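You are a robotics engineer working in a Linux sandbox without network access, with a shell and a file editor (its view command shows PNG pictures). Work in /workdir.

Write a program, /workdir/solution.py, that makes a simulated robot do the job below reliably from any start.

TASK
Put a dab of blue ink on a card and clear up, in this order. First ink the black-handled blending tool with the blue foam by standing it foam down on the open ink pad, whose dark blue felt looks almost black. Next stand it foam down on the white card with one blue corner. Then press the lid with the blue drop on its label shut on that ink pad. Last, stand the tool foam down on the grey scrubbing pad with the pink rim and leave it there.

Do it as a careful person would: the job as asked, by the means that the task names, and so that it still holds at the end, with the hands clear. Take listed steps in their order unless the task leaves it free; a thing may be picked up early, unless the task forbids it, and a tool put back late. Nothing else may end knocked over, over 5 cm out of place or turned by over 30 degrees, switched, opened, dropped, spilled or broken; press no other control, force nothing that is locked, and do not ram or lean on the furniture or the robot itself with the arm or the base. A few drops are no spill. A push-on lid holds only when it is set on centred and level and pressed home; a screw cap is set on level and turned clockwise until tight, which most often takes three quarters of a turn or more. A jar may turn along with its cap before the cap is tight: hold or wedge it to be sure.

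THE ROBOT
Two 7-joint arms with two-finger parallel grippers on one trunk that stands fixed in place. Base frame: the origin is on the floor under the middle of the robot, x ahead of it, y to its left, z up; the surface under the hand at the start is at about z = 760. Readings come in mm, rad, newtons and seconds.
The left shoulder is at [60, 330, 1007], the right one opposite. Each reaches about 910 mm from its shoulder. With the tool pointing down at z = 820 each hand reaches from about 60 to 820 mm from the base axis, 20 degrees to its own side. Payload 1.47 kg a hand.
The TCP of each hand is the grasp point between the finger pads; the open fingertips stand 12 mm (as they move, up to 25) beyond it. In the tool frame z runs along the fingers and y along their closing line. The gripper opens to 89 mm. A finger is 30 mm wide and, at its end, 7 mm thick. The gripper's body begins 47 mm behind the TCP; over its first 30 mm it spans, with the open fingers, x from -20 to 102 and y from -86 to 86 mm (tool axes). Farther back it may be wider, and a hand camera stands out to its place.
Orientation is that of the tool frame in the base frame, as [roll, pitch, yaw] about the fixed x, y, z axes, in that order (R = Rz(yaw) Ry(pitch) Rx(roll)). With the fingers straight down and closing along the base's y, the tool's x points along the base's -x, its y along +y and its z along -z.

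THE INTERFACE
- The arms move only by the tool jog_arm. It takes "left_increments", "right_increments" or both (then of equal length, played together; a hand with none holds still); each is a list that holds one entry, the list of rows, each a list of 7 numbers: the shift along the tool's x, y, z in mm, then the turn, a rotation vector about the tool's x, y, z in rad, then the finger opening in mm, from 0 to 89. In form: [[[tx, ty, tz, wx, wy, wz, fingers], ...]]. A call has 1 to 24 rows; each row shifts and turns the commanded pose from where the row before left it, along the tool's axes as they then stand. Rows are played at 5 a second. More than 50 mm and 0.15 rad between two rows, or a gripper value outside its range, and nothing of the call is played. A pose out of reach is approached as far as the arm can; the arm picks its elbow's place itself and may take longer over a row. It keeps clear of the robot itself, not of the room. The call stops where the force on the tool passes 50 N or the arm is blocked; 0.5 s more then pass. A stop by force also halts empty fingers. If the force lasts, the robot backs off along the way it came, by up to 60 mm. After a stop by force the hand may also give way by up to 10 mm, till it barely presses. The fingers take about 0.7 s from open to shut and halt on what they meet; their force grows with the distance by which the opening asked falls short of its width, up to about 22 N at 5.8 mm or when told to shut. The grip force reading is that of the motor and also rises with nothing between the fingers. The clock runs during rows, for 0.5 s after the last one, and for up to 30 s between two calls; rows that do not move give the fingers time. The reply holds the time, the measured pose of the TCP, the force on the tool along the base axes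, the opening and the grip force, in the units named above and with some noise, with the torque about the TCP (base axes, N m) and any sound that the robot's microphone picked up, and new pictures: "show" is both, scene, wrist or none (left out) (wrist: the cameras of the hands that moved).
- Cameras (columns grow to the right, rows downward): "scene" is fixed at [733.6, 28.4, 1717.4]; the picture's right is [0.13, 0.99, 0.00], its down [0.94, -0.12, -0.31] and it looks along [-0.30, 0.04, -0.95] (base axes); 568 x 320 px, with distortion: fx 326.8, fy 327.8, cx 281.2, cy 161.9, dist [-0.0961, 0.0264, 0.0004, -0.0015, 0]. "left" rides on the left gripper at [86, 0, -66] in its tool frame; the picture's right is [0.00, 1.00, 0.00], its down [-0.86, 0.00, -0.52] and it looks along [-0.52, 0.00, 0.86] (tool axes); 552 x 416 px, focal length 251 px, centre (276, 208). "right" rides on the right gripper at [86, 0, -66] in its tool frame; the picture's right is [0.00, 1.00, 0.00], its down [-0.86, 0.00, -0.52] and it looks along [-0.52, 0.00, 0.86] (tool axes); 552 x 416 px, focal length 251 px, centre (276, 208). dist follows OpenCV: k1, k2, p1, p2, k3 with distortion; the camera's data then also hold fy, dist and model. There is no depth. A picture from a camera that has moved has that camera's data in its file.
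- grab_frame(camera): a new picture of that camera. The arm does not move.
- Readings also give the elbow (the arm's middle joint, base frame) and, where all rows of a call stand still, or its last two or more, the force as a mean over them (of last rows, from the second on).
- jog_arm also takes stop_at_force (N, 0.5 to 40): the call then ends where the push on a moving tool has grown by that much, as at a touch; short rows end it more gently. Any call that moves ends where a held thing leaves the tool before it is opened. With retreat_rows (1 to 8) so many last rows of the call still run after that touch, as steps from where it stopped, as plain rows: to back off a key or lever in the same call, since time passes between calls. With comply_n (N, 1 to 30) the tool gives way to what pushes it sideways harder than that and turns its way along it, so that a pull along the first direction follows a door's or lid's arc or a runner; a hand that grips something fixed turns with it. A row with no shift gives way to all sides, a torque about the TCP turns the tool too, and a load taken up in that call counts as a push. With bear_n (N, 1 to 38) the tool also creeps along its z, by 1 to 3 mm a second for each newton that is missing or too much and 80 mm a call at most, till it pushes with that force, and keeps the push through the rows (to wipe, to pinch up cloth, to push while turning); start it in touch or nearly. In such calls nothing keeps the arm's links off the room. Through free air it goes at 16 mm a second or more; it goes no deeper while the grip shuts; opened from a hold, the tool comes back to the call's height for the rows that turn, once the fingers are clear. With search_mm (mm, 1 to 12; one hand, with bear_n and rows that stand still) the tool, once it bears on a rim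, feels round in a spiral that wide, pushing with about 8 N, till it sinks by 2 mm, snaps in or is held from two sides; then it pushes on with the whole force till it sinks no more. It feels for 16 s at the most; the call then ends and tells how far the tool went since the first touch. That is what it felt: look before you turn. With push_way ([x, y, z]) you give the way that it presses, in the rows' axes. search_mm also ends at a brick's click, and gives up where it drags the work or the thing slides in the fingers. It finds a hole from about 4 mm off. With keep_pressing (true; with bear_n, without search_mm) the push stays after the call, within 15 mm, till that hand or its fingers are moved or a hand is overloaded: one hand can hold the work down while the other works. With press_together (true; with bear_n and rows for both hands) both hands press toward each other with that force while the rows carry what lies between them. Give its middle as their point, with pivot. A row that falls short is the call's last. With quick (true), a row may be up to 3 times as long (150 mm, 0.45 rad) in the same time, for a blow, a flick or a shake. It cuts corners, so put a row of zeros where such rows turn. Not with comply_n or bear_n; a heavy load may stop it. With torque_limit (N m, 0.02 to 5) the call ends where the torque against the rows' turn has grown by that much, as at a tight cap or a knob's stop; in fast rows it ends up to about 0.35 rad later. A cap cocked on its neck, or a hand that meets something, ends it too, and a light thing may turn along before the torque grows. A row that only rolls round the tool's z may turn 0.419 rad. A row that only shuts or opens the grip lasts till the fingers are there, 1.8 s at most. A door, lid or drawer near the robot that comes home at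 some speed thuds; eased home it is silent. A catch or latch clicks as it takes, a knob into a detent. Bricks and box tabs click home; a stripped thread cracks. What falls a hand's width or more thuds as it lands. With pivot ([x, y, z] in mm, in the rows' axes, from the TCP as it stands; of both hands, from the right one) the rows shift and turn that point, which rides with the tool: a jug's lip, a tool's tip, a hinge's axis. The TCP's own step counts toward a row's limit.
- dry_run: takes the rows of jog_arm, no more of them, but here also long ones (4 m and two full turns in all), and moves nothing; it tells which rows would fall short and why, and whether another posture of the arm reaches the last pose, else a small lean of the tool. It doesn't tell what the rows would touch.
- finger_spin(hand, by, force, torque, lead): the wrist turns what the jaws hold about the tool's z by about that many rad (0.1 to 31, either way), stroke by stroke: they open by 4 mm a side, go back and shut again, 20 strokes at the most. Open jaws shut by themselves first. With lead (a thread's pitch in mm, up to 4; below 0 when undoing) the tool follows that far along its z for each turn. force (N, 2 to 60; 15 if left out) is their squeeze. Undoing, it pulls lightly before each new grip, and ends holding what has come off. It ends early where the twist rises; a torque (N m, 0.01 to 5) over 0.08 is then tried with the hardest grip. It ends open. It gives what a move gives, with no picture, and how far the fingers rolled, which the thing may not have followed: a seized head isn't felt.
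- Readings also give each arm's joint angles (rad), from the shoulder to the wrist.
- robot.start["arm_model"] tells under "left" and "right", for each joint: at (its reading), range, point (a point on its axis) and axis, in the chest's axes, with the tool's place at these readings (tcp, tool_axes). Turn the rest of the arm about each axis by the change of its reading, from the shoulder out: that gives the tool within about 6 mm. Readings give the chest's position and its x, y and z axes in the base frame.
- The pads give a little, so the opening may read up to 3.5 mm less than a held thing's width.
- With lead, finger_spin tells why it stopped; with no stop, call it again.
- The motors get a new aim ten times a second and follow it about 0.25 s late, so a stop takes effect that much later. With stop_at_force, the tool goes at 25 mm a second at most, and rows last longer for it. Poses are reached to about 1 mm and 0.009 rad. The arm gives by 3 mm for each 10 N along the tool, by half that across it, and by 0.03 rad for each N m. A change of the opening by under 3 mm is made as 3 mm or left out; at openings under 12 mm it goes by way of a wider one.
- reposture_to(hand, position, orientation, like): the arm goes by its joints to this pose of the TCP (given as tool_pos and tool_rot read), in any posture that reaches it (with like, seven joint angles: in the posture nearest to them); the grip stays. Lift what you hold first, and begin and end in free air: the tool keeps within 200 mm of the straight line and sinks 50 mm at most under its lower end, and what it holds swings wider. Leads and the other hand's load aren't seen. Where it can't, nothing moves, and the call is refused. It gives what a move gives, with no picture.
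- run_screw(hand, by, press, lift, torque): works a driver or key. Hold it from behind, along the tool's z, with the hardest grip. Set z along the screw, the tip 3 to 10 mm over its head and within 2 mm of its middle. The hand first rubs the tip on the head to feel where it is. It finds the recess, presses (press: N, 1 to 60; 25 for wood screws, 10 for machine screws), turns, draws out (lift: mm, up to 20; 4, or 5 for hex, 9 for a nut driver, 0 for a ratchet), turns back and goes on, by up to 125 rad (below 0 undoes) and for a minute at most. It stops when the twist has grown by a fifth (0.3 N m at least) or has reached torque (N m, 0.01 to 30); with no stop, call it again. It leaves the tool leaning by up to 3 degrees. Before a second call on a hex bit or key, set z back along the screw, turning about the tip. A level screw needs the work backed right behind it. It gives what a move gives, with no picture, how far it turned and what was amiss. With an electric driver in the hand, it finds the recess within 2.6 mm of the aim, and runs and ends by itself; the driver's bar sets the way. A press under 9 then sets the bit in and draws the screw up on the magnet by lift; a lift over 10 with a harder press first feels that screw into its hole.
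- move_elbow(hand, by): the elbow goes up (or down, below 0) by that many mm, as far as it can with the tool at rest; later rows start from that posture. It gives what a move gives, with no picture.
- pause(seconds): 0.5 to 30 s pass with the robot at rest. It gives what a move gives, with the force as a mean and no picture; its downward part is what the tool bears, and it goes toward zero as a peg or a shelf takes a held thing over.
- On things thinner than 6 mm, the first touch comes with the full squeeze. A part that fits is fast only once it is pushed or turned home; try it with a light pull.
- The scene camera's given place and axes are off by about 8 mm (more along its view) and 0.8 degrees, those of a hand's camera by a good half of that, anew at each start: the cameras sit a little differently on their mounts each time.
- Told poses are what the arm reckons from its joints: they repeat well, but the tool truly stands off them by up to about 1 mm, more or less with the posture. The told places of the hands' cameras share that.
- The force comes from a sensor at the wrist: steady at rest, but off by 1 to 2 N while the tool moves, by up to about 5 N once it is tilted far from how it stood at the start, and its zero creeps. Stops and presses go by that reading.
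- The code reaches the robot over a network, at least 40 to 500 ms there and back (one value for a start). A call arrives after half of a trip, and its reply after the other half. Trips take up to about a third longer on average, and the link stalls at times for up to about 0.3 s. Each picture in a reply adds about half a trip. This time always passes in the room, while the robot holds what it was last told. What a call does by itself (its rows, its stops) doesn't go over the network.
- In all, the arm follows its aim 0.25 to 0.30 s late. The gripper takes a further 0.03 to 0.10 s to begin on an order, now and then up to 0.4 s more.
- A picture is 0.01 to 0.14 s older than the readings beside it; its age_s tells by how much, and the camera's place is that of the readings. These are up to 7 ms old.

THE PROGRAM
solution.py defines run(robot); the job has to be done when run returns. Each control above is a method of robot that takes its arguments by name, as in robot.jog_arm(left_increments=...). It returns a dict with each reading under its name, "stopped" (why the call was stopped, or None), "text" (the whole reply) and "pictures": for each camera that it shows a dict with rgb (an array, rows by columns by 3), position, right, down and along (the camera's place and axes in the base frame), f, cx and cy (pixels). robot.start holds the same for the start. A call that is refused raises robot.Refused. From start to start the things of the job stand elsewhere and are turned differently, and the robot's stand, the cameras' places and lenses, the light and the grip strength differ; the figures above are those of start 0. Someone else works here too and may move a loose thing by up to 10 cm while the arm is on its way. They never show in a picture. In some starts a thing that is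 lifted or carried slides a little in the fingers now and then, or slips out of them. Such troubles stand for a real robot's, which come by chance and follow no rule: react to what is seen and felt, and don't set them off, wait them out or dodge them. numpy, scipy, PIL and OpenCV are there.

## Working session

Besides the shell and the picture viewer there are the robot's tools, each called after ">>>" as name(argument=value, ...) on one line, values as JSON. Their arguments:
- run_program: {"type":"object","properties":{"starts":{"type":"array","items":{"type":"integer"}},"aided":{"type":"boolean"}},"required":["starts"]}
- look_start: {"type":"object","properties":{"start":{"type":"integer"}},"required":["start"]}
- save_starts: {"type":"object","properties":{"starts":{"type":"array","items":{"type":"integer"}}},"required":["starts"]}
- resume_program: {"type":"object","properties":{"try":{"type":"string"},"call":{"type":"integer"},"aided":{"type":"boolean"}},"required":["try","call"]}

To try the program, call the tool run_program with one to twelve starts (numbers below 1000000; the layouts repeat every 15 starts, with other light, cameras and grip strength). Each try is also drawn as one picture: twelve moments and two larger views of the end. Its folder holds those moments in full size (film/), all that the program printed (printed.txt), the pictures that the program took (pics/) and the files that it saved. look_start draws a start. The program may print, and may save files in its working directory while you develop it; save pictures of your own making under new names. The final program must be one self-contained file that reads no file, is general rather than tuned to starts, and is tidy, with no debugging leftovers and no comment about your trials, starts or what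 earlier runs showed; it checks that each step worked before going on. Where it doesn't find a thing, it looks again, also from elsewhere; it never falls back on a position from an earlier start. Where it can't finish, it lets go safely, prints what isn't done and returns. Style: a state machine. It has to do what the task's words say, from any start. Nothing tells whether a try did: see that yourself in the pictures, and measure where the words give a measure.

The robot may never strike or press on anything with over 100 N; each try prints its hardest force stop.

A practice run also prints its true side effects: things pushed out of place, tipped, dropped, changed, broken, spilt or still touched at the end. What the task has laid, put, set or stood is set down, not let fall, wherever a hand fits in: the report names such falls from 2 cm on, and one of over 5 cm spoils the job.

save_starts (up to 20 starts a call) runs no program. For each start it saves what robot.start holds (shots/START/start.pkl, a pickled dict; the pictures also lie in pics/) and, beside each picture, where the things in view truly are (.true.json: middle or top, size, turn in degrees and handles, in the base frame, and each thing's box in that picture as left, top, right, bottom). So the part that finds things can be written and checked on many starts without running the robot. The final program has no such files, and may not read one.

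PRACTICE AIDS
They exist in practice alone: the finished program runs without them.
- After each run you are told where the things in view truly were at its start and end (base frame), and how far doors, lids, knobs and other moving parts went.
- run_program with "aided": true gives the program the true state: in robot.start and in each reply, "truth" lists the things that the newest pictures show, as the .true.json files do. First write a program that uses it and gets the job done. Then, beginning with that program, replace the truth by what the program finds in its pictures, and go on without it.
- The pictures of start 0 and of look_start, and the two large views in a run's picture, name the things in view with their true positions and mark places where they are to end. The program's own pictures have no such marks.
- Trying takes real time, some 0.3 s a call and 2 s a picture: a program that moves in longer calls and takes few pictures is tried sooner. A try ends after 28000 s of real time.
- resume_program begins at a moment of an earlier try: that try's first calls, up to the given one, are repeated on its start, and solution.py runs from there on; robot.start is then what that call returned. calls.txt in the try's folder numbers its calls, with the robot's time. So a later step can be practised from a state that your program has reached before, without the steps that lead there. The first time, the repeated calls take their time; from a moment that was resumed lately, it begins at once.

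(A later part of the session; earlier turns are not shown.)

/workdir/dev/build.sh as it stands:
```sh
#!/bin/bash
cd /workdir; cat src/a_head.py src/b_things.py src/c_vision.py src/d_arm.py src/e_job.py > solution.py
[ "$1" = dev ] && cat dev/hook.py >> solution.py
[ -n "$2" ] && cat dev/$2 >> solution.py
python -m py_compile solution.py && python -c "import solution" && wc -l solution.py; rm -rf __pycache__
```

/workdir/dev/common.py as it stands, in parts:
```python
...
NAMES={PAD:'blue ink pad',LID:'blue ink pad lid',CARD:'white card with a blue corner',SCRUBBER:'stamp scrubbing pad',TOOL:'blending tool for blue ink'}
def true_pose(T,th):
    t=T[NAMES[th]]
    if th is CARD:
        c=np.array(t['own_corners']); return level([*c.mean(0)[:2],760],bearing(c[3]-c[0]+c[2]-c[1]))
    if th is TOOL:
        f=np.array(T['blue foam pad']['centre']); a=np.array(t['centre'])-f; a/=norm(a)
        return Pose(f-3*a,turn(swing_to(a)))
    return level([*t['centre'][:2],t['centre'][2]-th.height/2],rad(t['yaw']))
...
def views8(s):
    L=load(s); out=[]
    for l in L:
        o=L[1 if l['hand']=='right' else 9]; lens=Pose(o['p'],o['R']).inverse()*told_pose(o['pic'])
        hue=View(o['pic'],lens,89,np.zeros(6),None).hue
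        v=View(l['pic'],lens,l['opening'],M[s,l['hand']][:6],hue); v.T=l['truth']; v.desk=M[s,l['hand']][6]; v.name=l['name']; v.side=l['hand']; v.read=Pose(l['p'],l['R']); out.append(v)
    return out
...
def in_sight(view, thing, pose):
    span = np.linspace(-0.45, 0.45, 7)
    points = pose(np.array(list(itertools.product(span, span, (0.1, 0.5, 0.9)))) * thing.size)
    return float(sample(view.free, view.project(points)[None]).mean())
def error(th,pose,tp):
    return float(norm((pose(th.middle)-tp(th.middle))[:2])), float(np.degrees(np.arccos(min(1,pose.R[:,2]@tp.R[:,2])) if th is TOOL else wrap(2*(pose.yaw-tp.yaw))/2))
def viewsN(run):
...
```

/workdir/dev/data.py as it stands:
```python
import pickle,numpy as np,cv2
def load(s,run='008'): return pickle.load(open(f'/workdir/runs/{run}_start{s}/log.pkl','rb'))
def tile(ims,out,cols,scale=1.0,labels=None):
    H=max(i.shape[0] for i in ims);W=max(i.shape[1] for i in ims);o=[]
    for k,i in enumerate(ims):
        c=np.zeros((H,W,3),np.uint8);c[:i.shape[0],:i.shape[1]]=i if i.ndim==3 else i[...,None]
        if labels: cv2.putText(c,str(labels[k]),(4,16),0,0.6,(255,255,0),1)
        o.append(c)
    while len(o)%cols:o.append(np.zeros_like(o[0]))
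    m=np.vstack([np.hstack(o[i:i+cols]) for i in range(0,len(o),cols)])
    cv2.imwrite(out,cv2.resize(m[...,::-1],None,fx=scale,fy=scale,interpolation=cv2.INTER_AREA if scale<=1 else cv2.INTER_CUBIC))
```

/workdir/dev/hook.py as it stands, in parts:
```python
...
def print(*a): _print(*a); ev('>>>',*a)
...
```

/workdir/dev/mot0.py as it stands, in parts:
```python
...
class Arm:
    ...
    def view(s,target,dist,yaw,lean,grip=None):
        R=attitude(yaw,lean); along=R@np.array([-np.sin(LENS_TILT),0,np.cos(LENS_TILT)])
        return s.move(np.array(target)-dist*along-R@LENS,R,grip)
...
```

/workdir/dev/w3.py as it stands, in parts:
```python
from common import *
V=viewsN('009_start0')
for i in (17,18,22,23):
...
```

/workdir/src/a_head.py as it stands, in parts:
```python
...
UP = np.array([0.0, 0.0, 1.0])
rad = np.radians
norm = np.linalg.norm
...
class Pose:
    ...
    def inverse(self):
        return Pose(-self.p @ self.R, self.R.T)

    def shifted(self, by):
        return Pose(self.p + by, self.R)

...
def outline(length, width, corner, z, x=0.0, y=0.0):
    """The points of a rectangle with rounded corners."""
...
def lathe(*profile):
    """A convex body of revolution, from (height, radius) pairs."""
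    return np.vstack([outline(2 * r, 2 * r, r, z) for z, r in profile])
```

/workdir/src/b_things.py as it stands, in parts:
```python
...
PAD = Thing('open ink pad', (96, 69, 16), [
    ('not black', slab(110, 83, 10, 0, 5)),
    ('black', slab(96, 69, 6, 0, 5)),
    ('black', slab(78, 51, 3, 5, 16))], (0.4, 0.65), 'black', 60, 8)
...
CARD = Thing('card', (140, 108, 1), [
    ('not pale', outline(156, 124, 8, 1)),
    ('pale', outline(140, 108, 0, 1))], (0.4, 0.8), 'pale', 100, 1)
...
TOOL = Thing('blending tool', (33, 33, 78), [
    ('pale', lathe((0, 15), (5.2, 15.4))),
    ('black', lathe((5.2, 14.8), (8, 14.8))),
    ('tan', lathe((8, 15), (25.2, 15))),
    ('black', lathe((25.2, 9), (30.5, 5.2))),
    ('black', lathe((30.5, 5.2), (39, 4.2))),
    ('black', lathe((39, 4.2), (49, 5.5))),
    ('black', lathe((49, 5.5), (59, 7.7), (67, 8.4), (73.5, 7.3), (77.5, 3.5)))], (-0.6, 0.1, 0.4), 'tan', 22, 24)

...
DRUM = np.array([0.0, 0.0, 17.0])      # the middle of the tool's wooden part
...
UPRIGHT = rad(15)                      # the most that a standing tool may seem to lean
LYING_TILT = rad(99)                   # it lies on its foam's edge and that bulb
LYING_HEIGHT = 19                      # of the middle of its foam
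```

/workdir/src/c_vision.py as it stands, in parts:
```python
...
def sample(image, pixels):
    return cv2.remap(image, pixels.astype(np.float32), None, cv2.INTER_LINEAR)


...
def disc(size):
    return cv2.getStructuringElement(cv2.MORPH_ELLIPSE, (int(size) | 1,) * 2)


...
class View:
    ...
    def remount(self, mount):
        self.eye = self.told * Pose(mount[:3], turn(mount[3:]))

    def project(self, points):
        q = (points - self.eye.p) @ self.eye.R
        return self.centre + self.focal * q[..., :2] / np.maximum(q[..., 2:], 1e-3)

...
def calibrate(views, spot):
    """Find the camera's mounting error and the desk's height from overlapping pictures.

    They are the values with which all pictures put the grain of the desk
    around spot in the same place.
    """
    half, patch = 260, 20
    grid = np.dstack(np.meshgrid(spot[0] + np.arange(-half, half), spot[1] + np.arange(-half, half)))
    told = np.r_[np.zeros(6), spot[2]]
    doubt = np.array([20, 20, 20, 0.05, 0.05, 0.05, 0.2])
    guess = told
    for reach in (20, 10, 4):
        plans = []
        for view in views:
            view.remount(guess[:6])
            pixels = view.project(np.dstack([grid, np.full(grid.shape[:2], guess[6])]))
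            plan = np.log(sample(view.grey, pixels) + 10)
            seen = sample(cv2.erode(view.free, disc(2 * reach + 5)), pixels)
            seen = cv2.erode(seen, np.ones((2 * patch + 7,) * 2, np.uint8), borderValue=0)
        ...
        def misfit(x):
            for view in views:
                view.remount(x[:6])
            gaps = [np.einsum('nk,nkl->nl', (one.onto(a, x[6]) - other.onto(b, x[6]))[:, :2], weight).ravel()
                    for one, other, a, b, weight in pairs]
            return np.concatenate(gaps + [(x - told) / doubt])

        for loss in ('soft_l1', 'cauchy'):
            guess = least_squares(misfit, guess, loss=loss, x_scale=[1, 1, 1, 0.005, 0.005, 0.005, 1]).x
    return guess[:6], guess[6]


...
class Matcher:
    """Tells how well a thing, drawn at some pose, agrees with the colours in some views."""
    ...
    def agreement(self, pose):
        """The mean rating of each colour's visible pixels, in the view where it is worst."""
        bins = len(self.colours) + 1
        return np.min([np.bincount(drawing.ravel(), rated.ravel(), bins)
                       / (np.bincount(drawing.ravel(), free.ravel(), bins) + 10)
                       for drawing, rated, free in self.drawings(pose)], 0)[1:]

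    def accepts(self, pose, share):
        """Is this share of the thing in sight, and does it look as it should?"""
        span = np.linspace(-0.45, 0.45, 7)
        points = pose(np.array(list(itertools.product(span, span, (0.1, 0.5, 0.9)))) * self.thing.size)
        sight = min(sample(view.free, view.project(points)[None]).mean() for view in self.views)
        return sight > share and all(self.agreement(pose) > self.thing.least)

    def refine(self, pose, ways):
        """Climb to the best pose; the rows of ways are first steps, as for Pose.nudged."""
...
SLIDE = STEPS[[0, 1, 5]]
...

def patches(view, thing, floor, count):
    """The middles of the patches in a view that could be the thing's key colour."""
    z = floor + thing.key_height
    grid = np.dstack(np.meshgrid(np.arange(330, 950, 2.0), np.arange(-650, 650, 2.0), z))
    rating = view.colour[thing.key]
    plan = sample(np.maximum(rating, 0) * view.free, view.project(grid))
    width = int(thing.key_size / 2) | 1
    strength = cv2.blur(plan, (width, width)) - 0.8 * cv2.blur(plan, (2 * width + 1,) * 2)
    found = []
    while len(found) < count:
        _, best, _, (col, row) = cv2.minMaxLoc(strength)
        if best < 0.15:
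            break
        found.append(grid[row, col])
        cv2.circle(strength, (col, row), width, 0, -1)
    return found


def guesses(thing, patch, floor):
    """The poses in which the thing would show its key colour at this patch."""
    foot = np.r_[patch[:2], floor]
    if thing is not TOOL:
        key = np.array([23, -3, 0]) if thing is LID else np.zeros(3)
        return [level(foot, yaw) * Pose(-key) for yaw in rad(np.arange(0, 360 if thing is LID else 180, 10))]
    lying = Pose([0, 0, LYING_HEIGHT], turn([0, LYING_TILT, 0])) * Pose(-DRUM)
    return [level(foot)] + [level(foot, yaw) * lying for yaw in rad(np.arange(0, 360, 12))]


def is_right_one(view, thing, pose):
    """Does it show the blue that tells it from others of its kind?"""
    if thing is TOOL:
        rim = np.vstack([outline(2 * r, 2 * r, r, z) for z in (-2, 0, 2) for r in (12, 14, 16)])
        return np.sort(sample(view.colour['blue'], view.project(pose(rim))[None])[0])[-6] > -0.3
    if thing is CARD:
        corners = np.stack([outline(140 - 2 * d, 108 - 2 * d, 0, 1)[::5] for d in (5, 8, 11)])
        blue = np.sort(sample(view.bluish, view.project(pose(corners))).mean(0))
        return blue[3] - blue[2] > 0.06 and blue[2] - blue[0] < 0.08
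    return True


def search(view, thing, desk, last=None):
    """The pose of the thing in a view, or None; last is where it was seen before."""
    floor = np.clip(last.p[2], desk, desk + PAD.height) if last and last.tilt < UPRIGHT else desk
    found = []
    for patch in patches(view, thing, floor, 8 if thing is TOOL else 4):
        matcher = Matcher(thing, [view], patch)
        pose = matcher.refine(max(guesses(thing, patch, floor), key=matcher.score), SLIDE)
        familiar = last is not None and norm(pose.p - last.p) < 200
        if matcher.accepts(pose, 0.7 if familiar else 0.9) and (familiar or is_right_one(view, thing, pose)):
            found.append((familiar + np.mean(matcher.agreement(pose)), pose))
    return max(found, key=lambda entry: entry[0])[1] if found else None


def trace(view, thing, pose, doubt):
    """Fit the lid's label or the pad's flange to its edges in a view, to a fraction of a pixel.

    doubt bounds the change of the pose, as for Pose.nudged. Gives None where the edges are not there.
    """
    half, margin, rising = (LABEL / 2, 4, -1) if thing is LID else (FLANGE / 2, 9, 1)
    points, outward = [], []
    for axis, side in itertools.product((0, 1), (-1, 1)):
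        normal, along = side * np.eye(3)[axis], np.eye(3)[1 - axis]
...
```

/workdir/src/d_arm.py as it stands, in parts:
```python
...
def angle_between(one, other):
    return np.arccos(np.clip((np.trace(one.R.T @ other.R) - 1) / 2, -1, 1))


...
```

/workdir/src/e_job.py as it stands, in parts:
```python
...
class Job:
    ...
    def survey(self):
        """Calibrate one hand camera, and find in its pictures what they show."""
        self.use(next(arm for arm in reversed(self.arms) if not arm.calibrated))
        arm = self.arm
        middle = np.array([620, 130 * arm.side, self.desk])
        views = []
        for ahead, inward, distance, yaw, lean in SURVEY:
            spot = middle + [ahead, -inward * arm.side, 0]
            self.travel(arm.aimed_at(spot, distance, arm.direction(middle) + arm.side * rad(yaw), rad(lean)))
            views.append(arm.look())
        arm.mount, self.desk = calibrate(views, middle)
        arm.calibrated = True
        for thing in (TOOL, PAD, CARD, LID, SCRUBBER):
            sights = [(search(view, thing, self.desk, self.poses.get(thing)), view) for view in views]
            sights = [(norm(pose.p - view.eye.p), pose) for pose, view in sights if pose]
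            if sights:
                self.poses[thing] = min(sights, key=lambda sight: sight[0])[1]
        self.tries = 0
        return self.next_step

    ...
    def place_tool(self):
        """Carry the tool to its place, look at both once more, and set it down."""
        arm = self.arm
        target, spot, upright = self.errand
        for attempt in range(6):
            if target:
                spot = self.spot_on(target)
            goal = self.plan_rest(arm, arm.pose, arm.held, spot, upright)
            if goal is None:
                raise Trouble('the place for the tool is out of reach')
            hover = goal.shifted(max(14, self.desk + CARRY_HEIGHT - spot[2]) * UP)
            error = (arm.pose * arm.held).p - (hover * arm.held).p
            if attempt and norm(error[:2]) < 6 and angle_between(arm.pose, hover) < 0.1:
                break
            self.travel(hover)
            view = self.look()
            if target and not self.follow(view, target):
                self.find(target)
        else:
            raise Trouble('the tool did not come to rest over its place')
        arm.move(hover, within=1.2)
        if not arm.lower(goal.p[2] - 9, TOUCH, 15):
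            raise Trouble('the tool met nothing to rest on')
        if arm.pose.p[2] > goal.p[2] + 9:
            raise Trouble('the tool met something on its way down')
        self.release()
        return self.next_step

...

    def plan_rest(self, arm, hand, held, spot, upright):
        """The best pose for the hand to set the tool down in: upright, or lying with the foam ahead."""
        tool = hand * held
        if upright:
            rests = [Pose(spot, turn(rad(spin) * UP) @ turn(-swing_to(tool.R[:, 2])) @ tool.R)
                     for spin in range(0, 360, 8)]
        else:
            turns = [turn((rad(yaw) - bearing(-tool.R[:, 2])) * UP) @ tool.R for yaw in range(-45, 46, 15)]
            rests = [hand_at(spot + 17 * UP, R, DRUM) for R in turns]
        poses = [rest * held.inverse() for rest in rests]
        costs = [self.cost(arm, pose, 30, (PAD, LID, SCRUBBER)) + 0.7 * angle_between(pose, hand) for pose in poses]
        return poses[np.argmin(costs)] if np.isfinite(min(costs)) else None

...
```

View /workdir/dev/a.png

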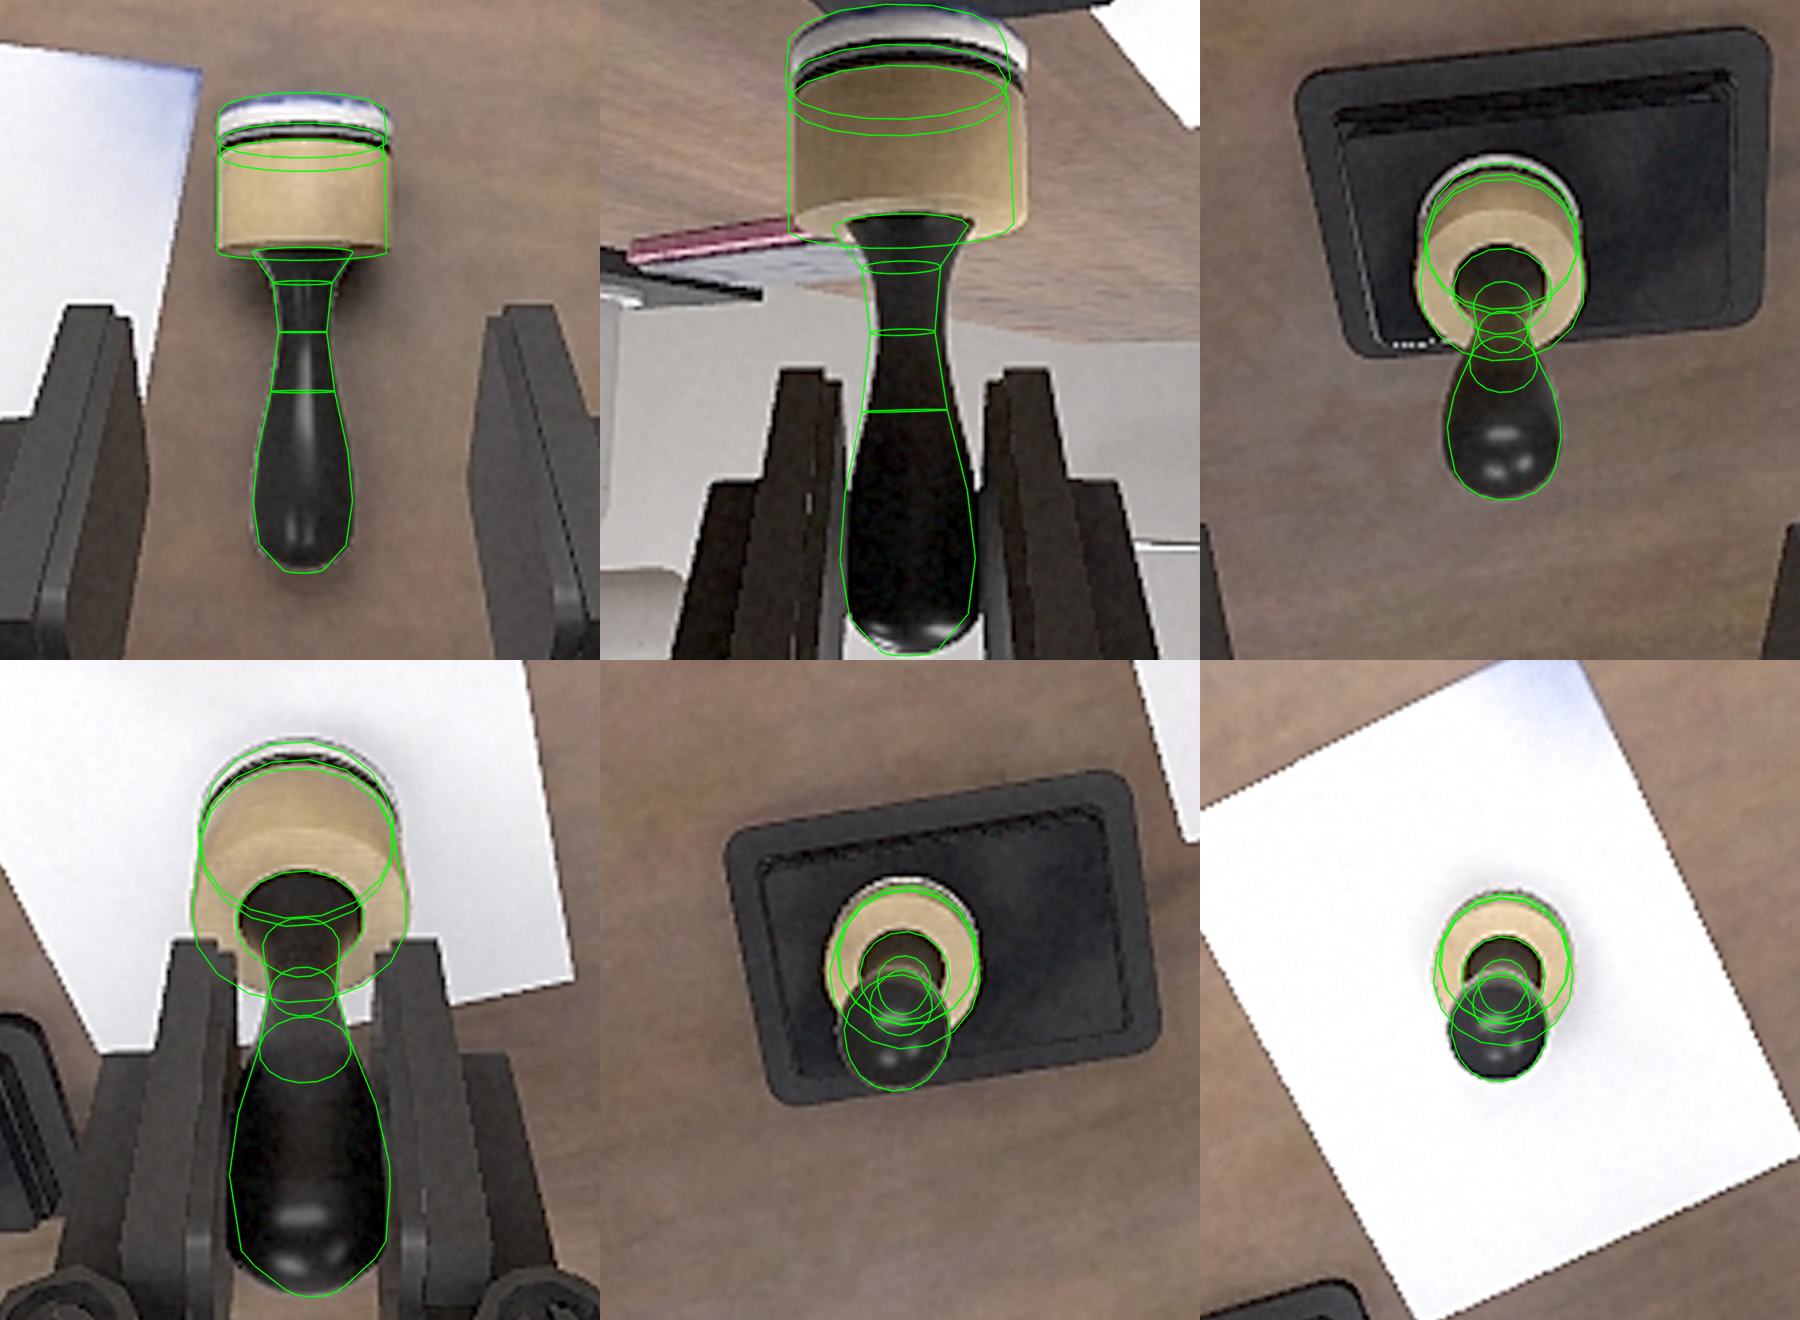

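```bash
cd /workdir && python - <<'E'
p='src/c_vision.py'; s=open(p).read()
a=s.index("def patches("); b=s.index("def guesses(")
s=s[:a]+'''def patches(view, thing, floor):
    """The middles of the patches in a view that could be the thing's key colour."""
    z = floor + thing.key_height
    grid = np.dstack(np.meshgrid(np.arange(330, 950, 2.0), np.arange(-650, 650, 2.0), z))
    plan = sample(np.maximum(view.colour[thing.key], 0) * view.free, view.project(grid))
    width = int(thing.key_size / 2) | 1
    if thing is TOOL:      # the handle hides the middle of the drum; labels are of its colour, but wide
        plan = cv2.morphologyEx(cv2.medianBlur(plan, 3), cv2.MORPH_CLOSE, disc(width + 2))
        plan -= np.minimum(plan, cv2.dilate(cv2.erode(plan, disc(2 * width + 1)), disc(3 * width)))
    strength = cv2.blur(plan, (width, width)) - 0.8 * cv2.blur(plan, (2 * width + 1,) * 2)
    found = []
    while len(found) < (12 if thing is TOOL else 4):
        _, best, _, (col, row) = cv2.minMaxLoc(strength)
        if best < 0.12:
            break
        found.append(grid[row, col])
        cv2.circle(strength, (col, row), width, 0, -1)
    return found


'''+s[b:]
a=s.index("def search("); b=s.index("def trace(")
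s=s[:a]+'''def search(view, thing, desk, last=None):
    """The pose of the thing in a view, or None; last is where it was seen before."""
    floor = np.clip(last.p[2], desk, desk + PAD.height) if last and last.tilt < UPRIGHT else desk
    found = []
    for poses in [guesses(thing, patch, floor) for patch in patches(view, thing, floor)] + [[last]] * bool(last):
        matcher = Matcher(thing, [view], poses[0].p)
        pose = matcher.refine(max(poses, key=matcher.score), SLIDE)
        familiar = last is not None and norm(pose.p - last.p) < 200
        if matcher.accepts(pose, 0.7 if familiar else 0.9) and (familiar or is_right_one(view, thing, pose)):
            found.append((familiar + np.mean(matcher.agreement(pose)), pose))
    return max(found, key=lambda entry: entry[0])[1] if found else None


'''+s[b:]
open(p,'w').write(s)
E
cd dev && cat > w4.py <<'E'
from common import *
V=viewsN('009_start0')
def test(tag,v):
    if NAMES[TOOL] not in v.T or 'blue foam pad' not in v.T: return
    tp=true_pose(v.T,TOOL); sight=in_sight(v,TOOL,tp)
    if sight<.7: return
    floor=np.clip(tp.p[2],760,776) if tp.tilt<.3 else 760
    ps=patches(v,TOOL,floor); d=[norm((p-tp(DRUM))[:2]) for p in ps]
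    t=time.time(); r=search(v,TOOL,v.desk,tp.shifted([90,-70,0])); t=time.time()-t
    e=r and np.round(error(TOOL,r,tp),1)
    if r is None or max(e)>4 or np.argmin(d)>4: print(tag,round(sight,2),'rank',d and (np.argmin(d),round(min(d))),len(d),e,round(t,2),Matcher(TOOL,[v],tp.p).agreement(tp).round(2))
    return 1
n=0
for i in list(range(0,17))+[19,20,21]+list(range(24,36)): n+=test(i,V[i]) or 0
for s in range(1,13):
    for i,v in enumerate(views8(s)): n+=test((s,i),v) or 0
print(n)
E
python w4.py
```

```text
1 1.0 rank (np.int64(0), 1) 12 [4.9 2.2] 0.39 [0.77 0.21 0.82]
2 0.82 rank (np.int64(0), 8) 10 [4.5 0.6] 0.37 [0.48 0.74 0.78]
5 1.0 rank (np.int64(0), 4) 8 [6.1 1.2] 0.3 [0.76 0.58 0.81]
19 1.0 rank (np.int64(0), 7) 6 None 0.25 [-0.58  0.56  0.91]
(1, 11) 1.0 rank (np.int64(2), 3) 12 [4.5 0.8] 0.43 [0.41 0.55 0.79]
(1, 12) 0.76 rank (np.int64(2), 19) 12 [4.4 0.3] 0.45 [0.31 0.13 0.69]
(2, 3) 1.0 rank (np.int64(0), 2) 5 [4.8 0.3] 0.23 [0.66 0.64 0.73]
(2, 11) 1.0 rank (np.int64(0), 3) 9 [6.9 1.4] 0.37 [ 0.06 -0.13  0.68]
(3, 9) 1.0 rank (np.int64(0), 5) 12 [4.2 0.4] 0.38 [0.69 0.3  0.84]
(3, 11) 1.0 rank (np.int64(1), 2) 12 [6.4 0.4] 0.4 [ 0.68 -0.04  0.78]
(3, 12) 0.84 rank (np.int64(2), 13) 10 [4.9 0.3] 0.35 [0.38 0.06 0.79]
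(4, 11) 0.95 rank (np.int64(1), 5) 11 [5.2 1.8] 0.37 [0.85 0.14 0.83]
(5, 3) 1.0 rank (np.int64(0), 1) 9 [4.6 0.5] 0.31 [0.3  0.55 0.72]
(6, 11) 1.0 rank (np.int64(0), 4) 12 [5.8 2.2] 0.39 [0.23 0.03 0.72]
(7, 9) 1.0 rank (np.int64(0), 2) 12 [4.9 0.7] 0.37 [0.79 0.3  0.9 ]
(7, 11) 0.93 rank (np.int64(0), 3) 11 [7.3 1.9] 0.38 [ 0.86 -0.    0.88]
(8, 3) 1.0 rank (np.int64(0), 2) 3 [4.7 0.4] 0.11 [0.87 0.61 0.76]
(8, 7) 0.7 rank (np.int64(0), 13) 6 None 0.23 [0.38 0.09 0.74]
(8, 9) 1.0 rank (np.int64(0), 6) 12 [4.4 2.4] 0.37 [0.33 0.42 0.68]
(8, 11) 1.0 rank (np.int64(0), 6) 8 [5.8 1.8] 0.3 [0.13 0.14 0.64]
(9, 9) 1.0 rank (np.int64(0), 3) 12 [4.1 1.8] 0.39 [0.47 0.2  0.89]
(10, 9) 1.0 rank (np.int64(0), 2) 12 [4.7 2.6] 0.39 [0.61 0.02 0.84]
(10, 11) 0.86 rank (np.int64(3), 8) 9 [8.1 0.1] 0.34 [0.7  0.07 0.83]
(11, 11) 1.0 rank (np.int64(0), 6) 10 [4.9 2.9] 0.38 [0.74 0.1  0.85]
128
```

```bash
cd /workdir && python - <<'E'
p='src/b_things.py'; s=open(p).read()
s=s.replace("(-0.6, 0.1, 0.4), 'tan'","(-1, 0.1, 0.4), 'tan'")
s=s.replace("""LYING_TILT = rad(99)                   # it lies on its foam's edge and that bulb
LYING_HEIGHT = 19                      # of the middle of its foam""","""LYING_TILT = rad(99)                   # it lies on its drum's edge and that bulb
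LYING_HEIGHT = 16                      # of the middle of its drum""")
open(p,'w').write(s)
p='src/e_job.py'; s=open(p).read()
s=s.replace("spot + 17 * UP, R, DRUM","spot + LYING_HEIGHT * UP, R, DRUM")
open(p,'w').write(s)
E
cd dev && (python w4.py > /tmp/w4.txt & python v6.py > /tmp/v6.txt; wait; cat /tmp/w4.txt /tmp/v6.txt)
```

```text
(8, 7) 0.7 rank (np.int64(0), 13) 6 None 0.25 [0.38 0.09 0.74]
128
open ink pad 128 unidentified 14 [[1.1, 0.4], [2.5, 1.5], [3.7, 2.6]] [[0.92, 0.81], [0.97, 0.85], [0.99, 0.93]]
  miss []
  wrong
lid 107 unidentified 19 [[1.3, 0.4], [3.0, 1.0], [4.3, 1.7]] [[0.17, 0.95, 0.47], [0.28, 0.98, 0.56], [0.57, 0.99, 0.85]]
  miss []
  wrong
card 138 unidentified 46 [[1.1, 0.3], [2.6, 0.9], [5.1, 1.6]] [[0.5, 0.96], [0.65, 0.98], [0.82, 1.0]]
  miss []
  wrong
scrubbing pad 54 unidentified 7 [[0.9, 0.5], [2.6, 1.2], [2.9, 1.4]] [[0.58, 0.8], [0.67, 0.81], [0.88, 0.86]]
  miss []
  wrong
blending tool 109 unidentified 64 [[1.4, 0.6], [3.2, 2.5], [5.2, 3.6]] [[0.08, 0.12, 0.72], [0.48, 0.22, 0.78], [0.8, 0.69, 0.87]]
  miss [(8, 7, 0.7, [0.38, 0.09, 0.74])]
  wrong
```

```bash
cd /workdir/dev && cat > w5.py <<'E'
from common import *
R=[];ims=[];lab=[]
V=viewsN('009_start0')
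for s in range(0,13):
    for i,v in enumerate(views8(s) if s else [V[i] for i in range(17)]):
        if NAMES[TOOL] not in v.T or 'blue foam pad' not in v.T: continue
        tp=true_pose(v.T,TOOL)
        if in_sight(v,TOOL,tp)<.9: continue
        m=Matcher(TOOL,[v],tp.p); pose=m.refine(tp,SLIDE)
        e=pose.inverse()(v.eye.p); ang=np.degrees(np.arcsin(-e[2]/norm(e)))
        rim = np.vstack([outline(2 * r, 2 * r, r, z) for z in (-2, 0, 2) for r in (12, 14, 16)])
        px=v.project(pose(rim))[None]
        b=np.sort(sample(v.colour['blue'],px)[0])[-6]; b2=np.sort(sample(v.bluish,px)[0])[-6]
        w=np.median(sample(v.bluish,v.project(pose(outline(30,30,15,3.5)))[None])[0])
        R.append((round(ang),round(norm(e)),s,i,round(float(b),2),round(float(b2),2)))
        if -12<ang<12 and len(ims)<40:
            c=v.project(pose.p).astype(int); h=int(30*251/norm(e)); 
            if min(c)>h: ims.append(cv2.resize(v.rgb[c[1]-h:c[1]+h,c[0]-h:c[0]+h].astype(np.uint8),(200,200),interpolation=cv2.INTER_CUBIC)); lab.append(f'{s},{i} {round(ang)} {b2:.2f}')
for r in sorted(R): print(r,end=' ')
tile(ims,'/workdir/dev/a.png',8,1,lab)
E
python w5.py
```

```text
(-40, 301, 4, 3, -1.0, 0.02) (-40, 321, 8, 3, -1.0, 0.02) (-39, 304, 10, 3, -1.0, 0.03) (-38, 301, 7, 3, -1.0, 0.05) (-36, 291, 0, 8, -1.0, 0.04) (-33, 269, 2, 3, -1.0, 0.02) (-33, 283, 3, 3, -1.0, 0.06) (-32, 271, 5, 3, -1.0, 0.06) (-32, 280, 11, 3, -1.0, 0.06) (-31, 260, 0, 11, -1.0, 0.03) (-31, 277, 6, 3, -1.0, 0.08) (-27, 294, 8, 0, -1.0, 0.07) (-27, 297, 4, 0, -1.0, 0.07) (-26, 299, 7, 0, -1.0, 0.09) (-25, 249, 12, 3, -0.87, 0.11) (-25, 299, 10, 0, -1.0, 0.08) (-24, 266, 1, 3, -1.0, 0.08) (-23, 234, 9, 3, -1.0, 0.12) (-21, 259, 4, 2, -0.22, 0.22) (-21, 262, 7, 2, -0.42, 0.21) (-21, 268, 10, 2, -0.67, 0.17) (-20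, 253, 2, 0, -0.72, 0.15) (-20, 257, 5, 0, -0.8, 0.16) (-20, 263, 6, 0, -0.89, 0.14) (-20, 292, 8, 2, -0.73, 0.16) (-20, 374, 8, 11, -1.0, 0.06) (-20, 435, 0, 7, -1.0, 0.06) (-19, 264, 11, 0, -0.78, 0.16) (-19, 267, 3, 0, -0.65, 0.18) (-19, 314, 0, 5, -0.99, 0.12) (-18, 248, 4, 4, 0.0, 0.16) (-18, 412, 8, 1, -1.0, 0.06) (-17, 396, 4, 1, -1.0, 0.08) (-17, 406, 7, 11, 0.0, 0.05) (-17, 414, 4, 11, 0.0, 0.02) (-16, 397, 7, 1, -1.0, 0.09) (-16, 400, 10, 1, -1.0, 0.06) (-14, 182, 0, 16, -0.06, 0.27) (-14, 344, 2, 11, -1.0, 0.07) (-14, 352, 6, 11, -1.0, 0.11) (-13, 262, 2, 2, 0.3, 0.29) (-13, 337, 11, 11, -1.0, 0.11) (-13, 346, 5, 11, -0.99, 0.11) (-13, 356, 3, 11, -1.0, 0.1) (-13, 417, 0, 12, -0.98, 0.1) (-12, 264, 5, 2, 0.26, 0.28) (-12, 484, 0, 1, -1.0, 0.09) (-11, 237, 1, 0, -0.56, 0.2) (-11, 269, 6, 2, -0.17, 0.21) (-11, 269, 11, 2, -0.01, 0.27) (-11, 270, 3, 2, 0.01, 0.27) (-11, 376, 2, 1, -0.97, 0.11) (-11, 388, 3, 1, -1.0, 0.09) (-11, 388, 11, 1, -1.0, 0.09) (-10, 378, 0, 6, -1.0, 0.08) (-10, 380, 5, 1, -0.99, 0.12) (-10, 384, 6, 1, -1.0, 0.1) (-9, 239, 12, 0, -0.28, 0.25) (-8, 195, 4, 5, -0.07, 0.27) (-8, 199, 12, 5, 0.05, 0.29) (-8, 201, 1, 5, -0.33, 0.23) (-8, 206, 8, 5, -0.27, 0.24) (-8, 391, 0, 0, -1.0, 0.09) (-7, 196, 5, 5, 0.3, 0.3) (-7, 204, 11, 5, -0.08, 0.28) (-7, 205, 3, 5, 0.51, 0.34) (-7, 248, 9, 0, -0.4, 0.23) (-7, 303, 1, 11, -0.67, 0.19) (-7, 454, 8, 9, -1.0, 0.08) (-6, 193, 2, 5, 0.64, 0.37) (-6, 193, 9, 5, -0.12, 0.27) (-6, 197, 7, 5, 0.23, 0.31) (-6, 200, 10, 5, -0.09, 0.25) (-6, 472, 10, 9, -1.0, 0.09) (-6, 477, 7, 9, -1.0, 0.1) (-5, 201, 6, 5, -0.01, 0.28) (-5, 382, 1, 1, -0.93, 0.12) (-5, 484, 4, 9, -1.0, 0.08) (-4, 230, 4, 6, -0.12, 0.27) (-4, 230, 12, 6, 0.14, 0.31) (-4, 232, 1, 6, -0.13, 0.27) (-4, 239, 8, 6, -0.08, 0.28) (-4, 370, 12, 1, -1.0,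 0.12) (-3, 224, 2, 6, 0.73, 0.38) (-3, 226, 9, 6, 0.17, 0.32) (-3, 229, 5, 6, 0.59, 0.37) (-3, 231, 10, 6, -0.01, 0.29) (-3, 236, 11, 6, -0.03, 0.29) (-3, 237, 3, 6, 0.19, 0.3) (-3, 284, 1, 4, 0.29, 0.29) (-3, 333, 12, 11, -0.52, 0.21) (-2, 231, 7, 6, 0.34, 0.34) (-2, 234, 6, 6, -0.15, 0.27) (-2, 257, 12, 2, 0.22, 0.29) (-2, 362, 9, 1, -0.93, 0.14) (-1, 424, 11, 9, -1.0, 0.1) (-1, 433, 5, 9, -1.0, 0.11) (-1, 435, 2, 9, -1.0, 0.07) (-1, 439, 6, 9, -1.0, 0.12) (0, 231, 9, 2, 0.44, 0.35) (0, 444, 3, 9, -0.99, 0.13) (5, 456, 9, 9, -0.36, 0.23) (6, 412, 1, 9, -0.12, 0.26) (6, 418, 0, 13, 0.33, 0.3) (7, 429, 12, 9, -0.17, 0.25) (10, 221, 0, 14, 1.0, 0.48) 
```

View /workdir/dev/a.png

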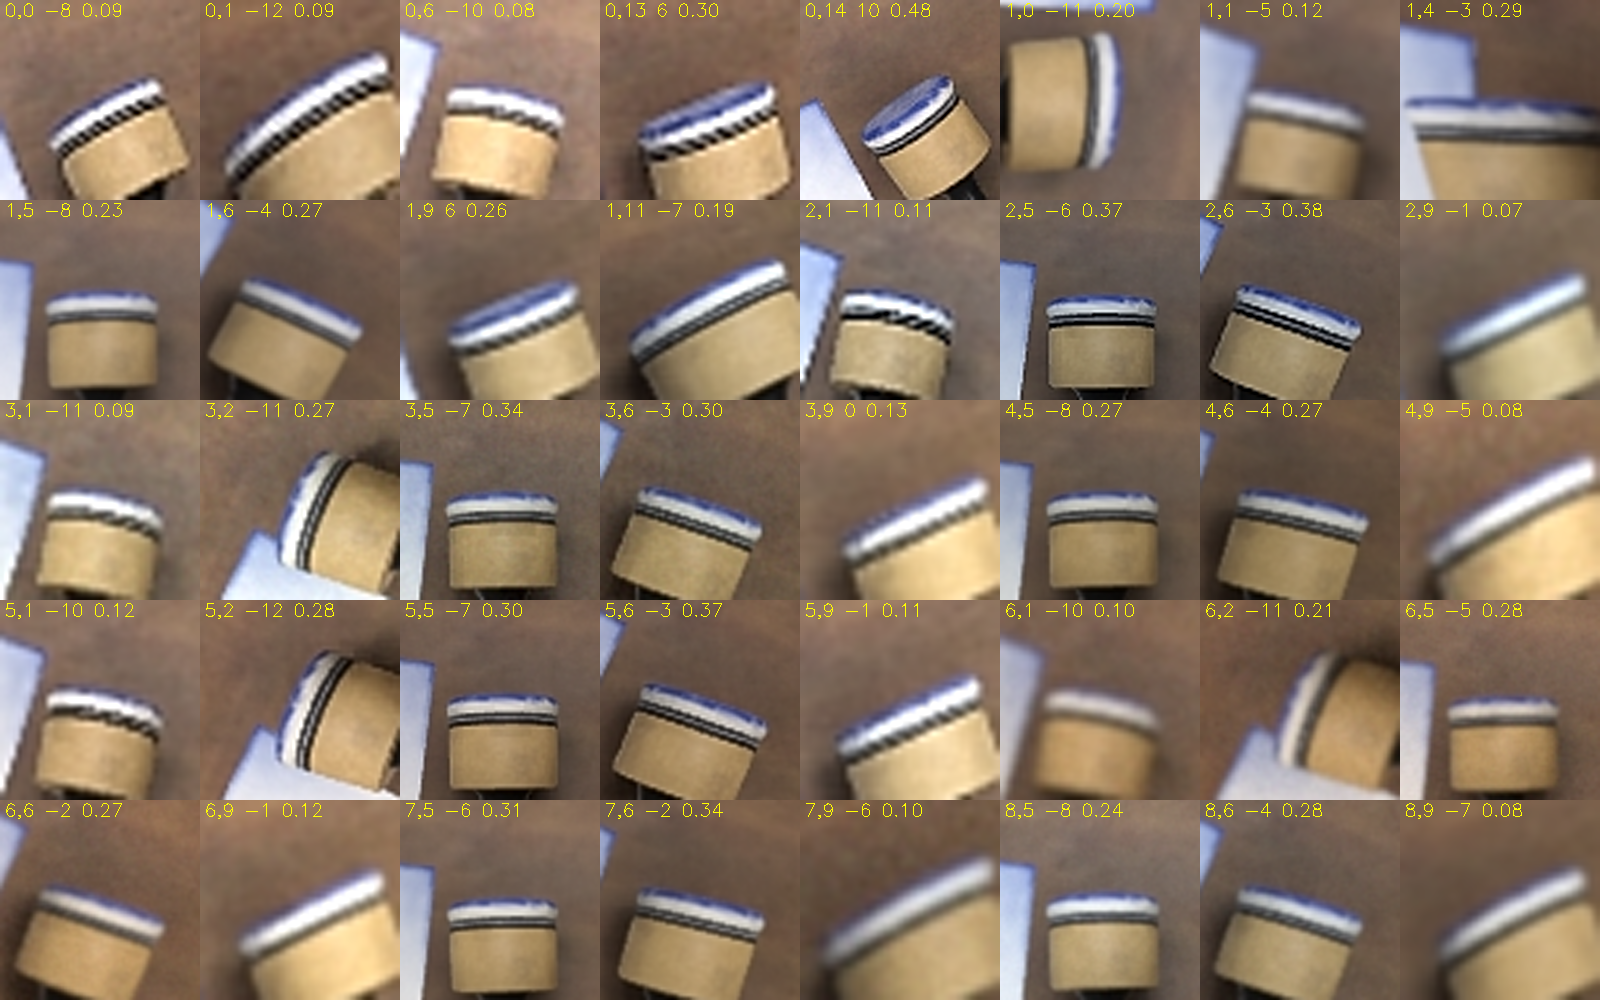

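```bash
cd /workdir && python - <<'E'
p='src/c_vision.py'; s=open(p).read()
a=s.index("def is_right_one("); b=s.index("def search(")
s=s[:a]+'''def is_right_one(view, thing, pose, familiar):
    """Does it show the blue that tells it from others of its kind, as far as this view can tell?"""
    if thing is TOOL:
        if pose.tilt < UPRIGHT:
            return familiar
        eye = pose.inverse()(view.eye.p)
        foam = lathe(*itertools.product((-2, 0, 2), (12, 14, 16)))
        return eye[2] > 0 or norm(eye) > 280 or np.sort(sample(view.bluish, view.project(pose(foam))[None])[0])[-6] > 0.16
    if thing is CARD and not familiar:
        corners = np.stack([outline(140 - 2 * d, 108 - 2 * d, 0, 1)[::5] for d in (5, 8, 11)])
        blue = np.sort(sample(view.bluish, view.project(pose(corners))).mean(0))
        return blue[3] - blue[2] > 0.06 and blue[2] - blue[0] < 0.08
    return True


'''+s[b:]
s=s.replace("and (familiar or is_right_one(view, thing, pose)):","and is_right_one(view, thing, pose, familiar):")
open(p,'w').write(s)
E
cd dev && cat > w6.py <<'E'
from common import *
V=viewsN('009_start0'); n=0
for s in eval(sys.argv[1]):
    for i,v in enumerate(views8(s) if s else [V[i] for i in list(range(17))+list(range(24,36))]):
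        r=search(v,TOOL,v.desk)
        tp=true_pose(v.T,TOOL) if NAMES[TOOL] in v.T and 'blue foam pad' in v.T else None
        sight=tp and in_sight(v,TOOL,tp)
        if r and (tp is None or error(TOOL,r,tp)[0]>8): print('wrong',s,i,r.p.round(),sight,Matcher(TOOL,[v],r.p).agreement(r).round(2))
        elif not r and tp and sight>.9 and tp.tilt>1: print('miss',s,i,sight)
        else: n+=bool(r)
print(n)
E
python w6.py 'range(0,6)' > /tmp/1 & python w6.py 'range(6,13)' > /tmp/2; wait; cat /tmp/1 /tmp/2
```

```text
wrong 5 8 [754. 180. 779.] 0.0 [-0.94  0.18  0.51]
52
wrong 11 8 [750. 181. 779.] 0.0 [-0.95  0.22  0.42]
54
```

```bash
cd /workdir && python - <<'E'
p='src/c_vision.py'; s=open(p).read()
s=s.replace("""        return eye[2] > 0 or norm(eye) > 280 or np.sort(sample(view.bluish, view.project(pose(foam))[None])[0])[-6] > 0.16
""","""        blue = np.sort(sample(view.bluish, view.project(pose(foam))[None])[0])[-6]
        return blue > (0.16 if eye[2] < 0 and norm(eye) < 280 else -0.06)
""")
open(p,'w').write(s)
p='src/e_job.py'; s=open(p).read()
s=s.replace("""        arm.mount, self.desk = calibrate(views, middle)
        arm.calibrated = True
""","""        arm.mount, arm.desk = calibrate(views, middle)
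        arm.calibrated = True
""")
open(p,'w').write(s)
E
cd dev; python w6.py 'range(0,6)' > /tmp/1 & python w6.py 'range(6,13)' > /tmp/2; wait; cat /tmp/1 /tmp/2; python - <<'E'
import pickle,numpy as np
M=pickle.load(open('/workdir/dev/mounts2.pkl','rb'))
for k,v in M.items(): print(k,np.round(v[:3],1),np.degrees(v[3:6]).round(2),round(v[6],1))
E
```

```text
52
54
(1, 'right') [-1.4  1.7  0.9] [-0.1   0.24  0.19] 760.5
(1, 'left') [-0.9  1.  -7.2] [ 0.39  0.24 -0.14] 760.3
(2, 'right') [ 2.6 -3.8  8. ] [-0.22  0.1  -0.47] 761.1
(2, 'left') [ 4.8  0.7 -0.1] [-0.43 -0.35  0.83] 758.3
(3, 'right') [-2.4  2.6 -3.3] [-0.16 -0.04 -0.05] 760.7
(3, 'left') [  0.8  -2.8 -21.3] [ 0.3   0.22 -0.58] 759.6
(4, 'right') [-3.6  2.8  6.7] [ 0.08 -0.2   0.27] 759.7
(4, 'left') [-3.   1.9 -9.4] [-0.32  0.12  0.32] 760.1
(5, 'right') [ 0.2 -3.3  4.3] [ 0.06  0.1  -0.28] 759.9
(5, 'left') [-0.4 -1.5  3.9] [ 0.39  1.13 -0.17] 760.1
(6, 'right') [-0.5 -6.1 -1.7] [0.17 0.05 0.24] 760.5
(6, 'left') [-4.4  4.3  0.1] [-0.23 -0.06  0.46] 759.0
(7, 'right') [-1.7 -5.1  3.1] [-0.04 -0.07  0.48] 760.8
(7, 'left') [-0.2  1.3 -0.8] [0.12 0.14 0.01] 759.9
(8, 'right') [ 1.5  5.4 -6.6] [-0.11 -0.07  0.24] 761.0
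(8, 'left') [-2.7 -0.4 -5.7] [ 0.21 -0.08 -0.13] 759.3
(9, 'right') [ 2.6 -1.1  6.7] [-0.15  0.29 -0.01] 760.1
(9, 'left') [-3.3  1.6  4. ] [ 0.27  0.08 -0.39] 758.7
(10, 'right') [ 3.8 -0.1 -0.2] [0.29 0.04 0.  ] 759.6
(10, 'left') [2.2 1.  2.5] [-0.56  0.46 -0.15] 759.7
(11, 'right') [ 0.5  0.9 -2.8] [0.09 0.08 0.01] 760.2
(11, 'left') [ 3.3 -1.8 11.7] [-0.14  0.12 -0.03] 760.1
(12, 'right') [1.5 3.9 2.3] [-0.1   0.11  0.14] 760.8
(12, 'left') [-3.9 -0.1  1.1] [0.27 0.06 0.49] 760.5
```

```bash
cd /workdir && python - <<'E'
p='src/e_job.py'; s=open(p).read()
s=s.replace("arm.mount, arm.desk =","arm.mount, self.desk =")
s=s.replace("""            goal = self.plan_rest(arm, arm.pose, arm.held, spot, upright)
""","""            goal = self.plan_rest(arm, arm.pose, arm.held, spot, upright, 3 if attempt else 0.7)
""")
s=s.replace("def plan_rest(self, arm, hand, held, spot, upright):","def plan_rest(self, arm, hand, held, spot, upright, turn_cost=0.7):")
s=s.replace("+ 0.7 * angle_between(pose, hand) for pose in poses]","+ turn_cost * angle_between(pose, hand)\n                 for pose in poses]")
open(p,'w').write(s)
p='src/c_vision.py'; s=open(p).read()
s=s.replace("""            guess = least_squares(misfit, guess, loss=loss, x_scale=[1, 1, 1, 0.005, 0.005, 0.005, 1]).x
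    return guess[:6], guess[6]
""","""            guess = least_squares(misfit, guess, loss=loss, x_scale=scale).x
    if abs(guess[6] - spot[2]) < 3:      # nothing speaks against the told height
        mount = least_squares(lambda x: misfit(np.r_[x, spot[2]]), guess[:6], loss='cauchy', x_scale=scale[:6]).x
        guess = np.r_[mount, spot[2]]
    for view in views:
        view.remount(guess[:6])
    return guess[:6], guess[6]
""")
s=s.replace("""    doubt = np.array([20, 20, 20, 0.05, 0.05, 0.05, 0.2])
""","""    scale = np.array([1, 1, 1, 0.005, 0.005, 0.005, 1])
""").replace("(x - told) / doubt])","(x - told) / (10 * scale)])")
open(p,'w').write(s)
E
dev/build.sh dev
```

```text
1275 solution.py
```

>>> run_program(starts=[0], aided=true)

```text
start 0: the program ran to its end; ended at 241 s after 143 calls; force stops 0; side effects: none; picture: runs/010_start0/film.png
truly, at the start (base frame, mm): blending tool for blue ink middle [703.0, -56.0, 773.0], turned -84.0 degrees; blue ink pad middle [615.0, 142.0, 768.0], turned 81.0 degrees; white card with a blue corner middle [689.0, 27.0, 761.0], its own corners [[620.0, 81.0, 760.0], [619.0, -27.0, 760.0], [759.0, -28.0, 760.0], [759.0, 80.0, 760.0]], 100% lying open; stamp scrubbing pad middle [413.0, -134.0, 767.0], turned 8.0 degrees; blue foam pad middle [742.0, -51.0, 779.0], turned -84.0 degrees; ink roller middle [667.0, -420.0, 767.0], turned -90.0 degrees; blue ink pad lid middle [784.0, 201.0, 767.0], turned -64.0 degrees
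truly, at the end (base frame, mm): blending tool for blue ink middle [703.0, -56.0, 773.0], turned -84.0 degrees; blue ink pad middle [615.0, 142.0, 768.0], turned 81.0 degrees; white card with a blue corner middle [689.0, 27.0, 761.0], its own corners [[620.0, 81.0, 760.0], [619.0, -27.0, 760.0], [759.0, -28.0, 760.0], [759.0, 80.0, 760.0]], 100% lying open; stamp scrubbing pad middle [413.0, -134.0, 767.0], turned 8.0 degrees; embosser lever middle [668.0, -740.0, 875.0], turned to -0.0 degrees (shut 0.0, open 33.0); cream card middle [670.0, 515.0, 761.0], its own corners [[602.0, 571.0, 760.0], [598.0, 463.0, 760.0], [738.0, 459.0, 760.0], [742.0, 567.0, 760.0]], 100% lying open; stamping platform lid middle [678.0, 730.0, 773.0], turned to -0.5 degrees (shut 0.0, open 171.0); craft heat tool middle [696.0, -535.0, 785.0], turned -90.0 degrees; ink roller middle [667.0, -420.0, 767.0], turned -90.0 degrees; stamping platform middle [681.0, 730.0, 769.0], turned -90.0 degrees; seal embosser middle [687.0, -740.0, 803.0], turned -90.0 degrees; embosser die middle [710.0, -740.0, 783.0], slid to -0.0 (shut 0.0, open 8.0); heat tool switch middle [755.0, -536.0, 815.0], turned to -12.0 degrees (shut -12.0, open 12.0); rubber roller middle [735.0, -420.0, 776.0], turned to 1.8 degrees (shut 0.0, open 360.0)
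truly, parts that move: embosser lever turns from 0 (shut) to 33 (open) degrees: -0 at the start, -0 to -0 on the way, -0 at the end; heat tool switch turns from -12 (shut) to 12 (open) degrees: -12 at the start, -12 to -12 on the way, -12 at the end; rubber roller turns from 0 (shut) to 360 (open) degrees: 1.8 at the start, 1.8 to 1.8 on the way, 1.8 at the end; embosser die slides from 0 (shut) to 8 (open) mm: -0 at the start, -0 to -0 on the way, -0 at the end; stamping platform lid turns from 0 (shut) to 171 (open) degrees: -0.5 at the start, -0.5 to -0.5 on the way, -0.5 at the end
inspect_tool: the tool could not be measured
inspect_tool: the tool could not be measured
inspect_tool: the tool could not be measured
inspect_tool: the tool could not be measured
inspect_tool: the tool could not be measured
inspect_tool: the tool could not be measured
inspect_tool: the tool could not be measured
inspect_tool: the tool could not be measured
Not done: stand the tool on the ink pad
Not done: stand the tool on the card
Not done: press the lid shut on the ink pad
Not done: leave the tool on the scrubbing pad
calls 143 pics 60 time 241.1 cpu 26
```

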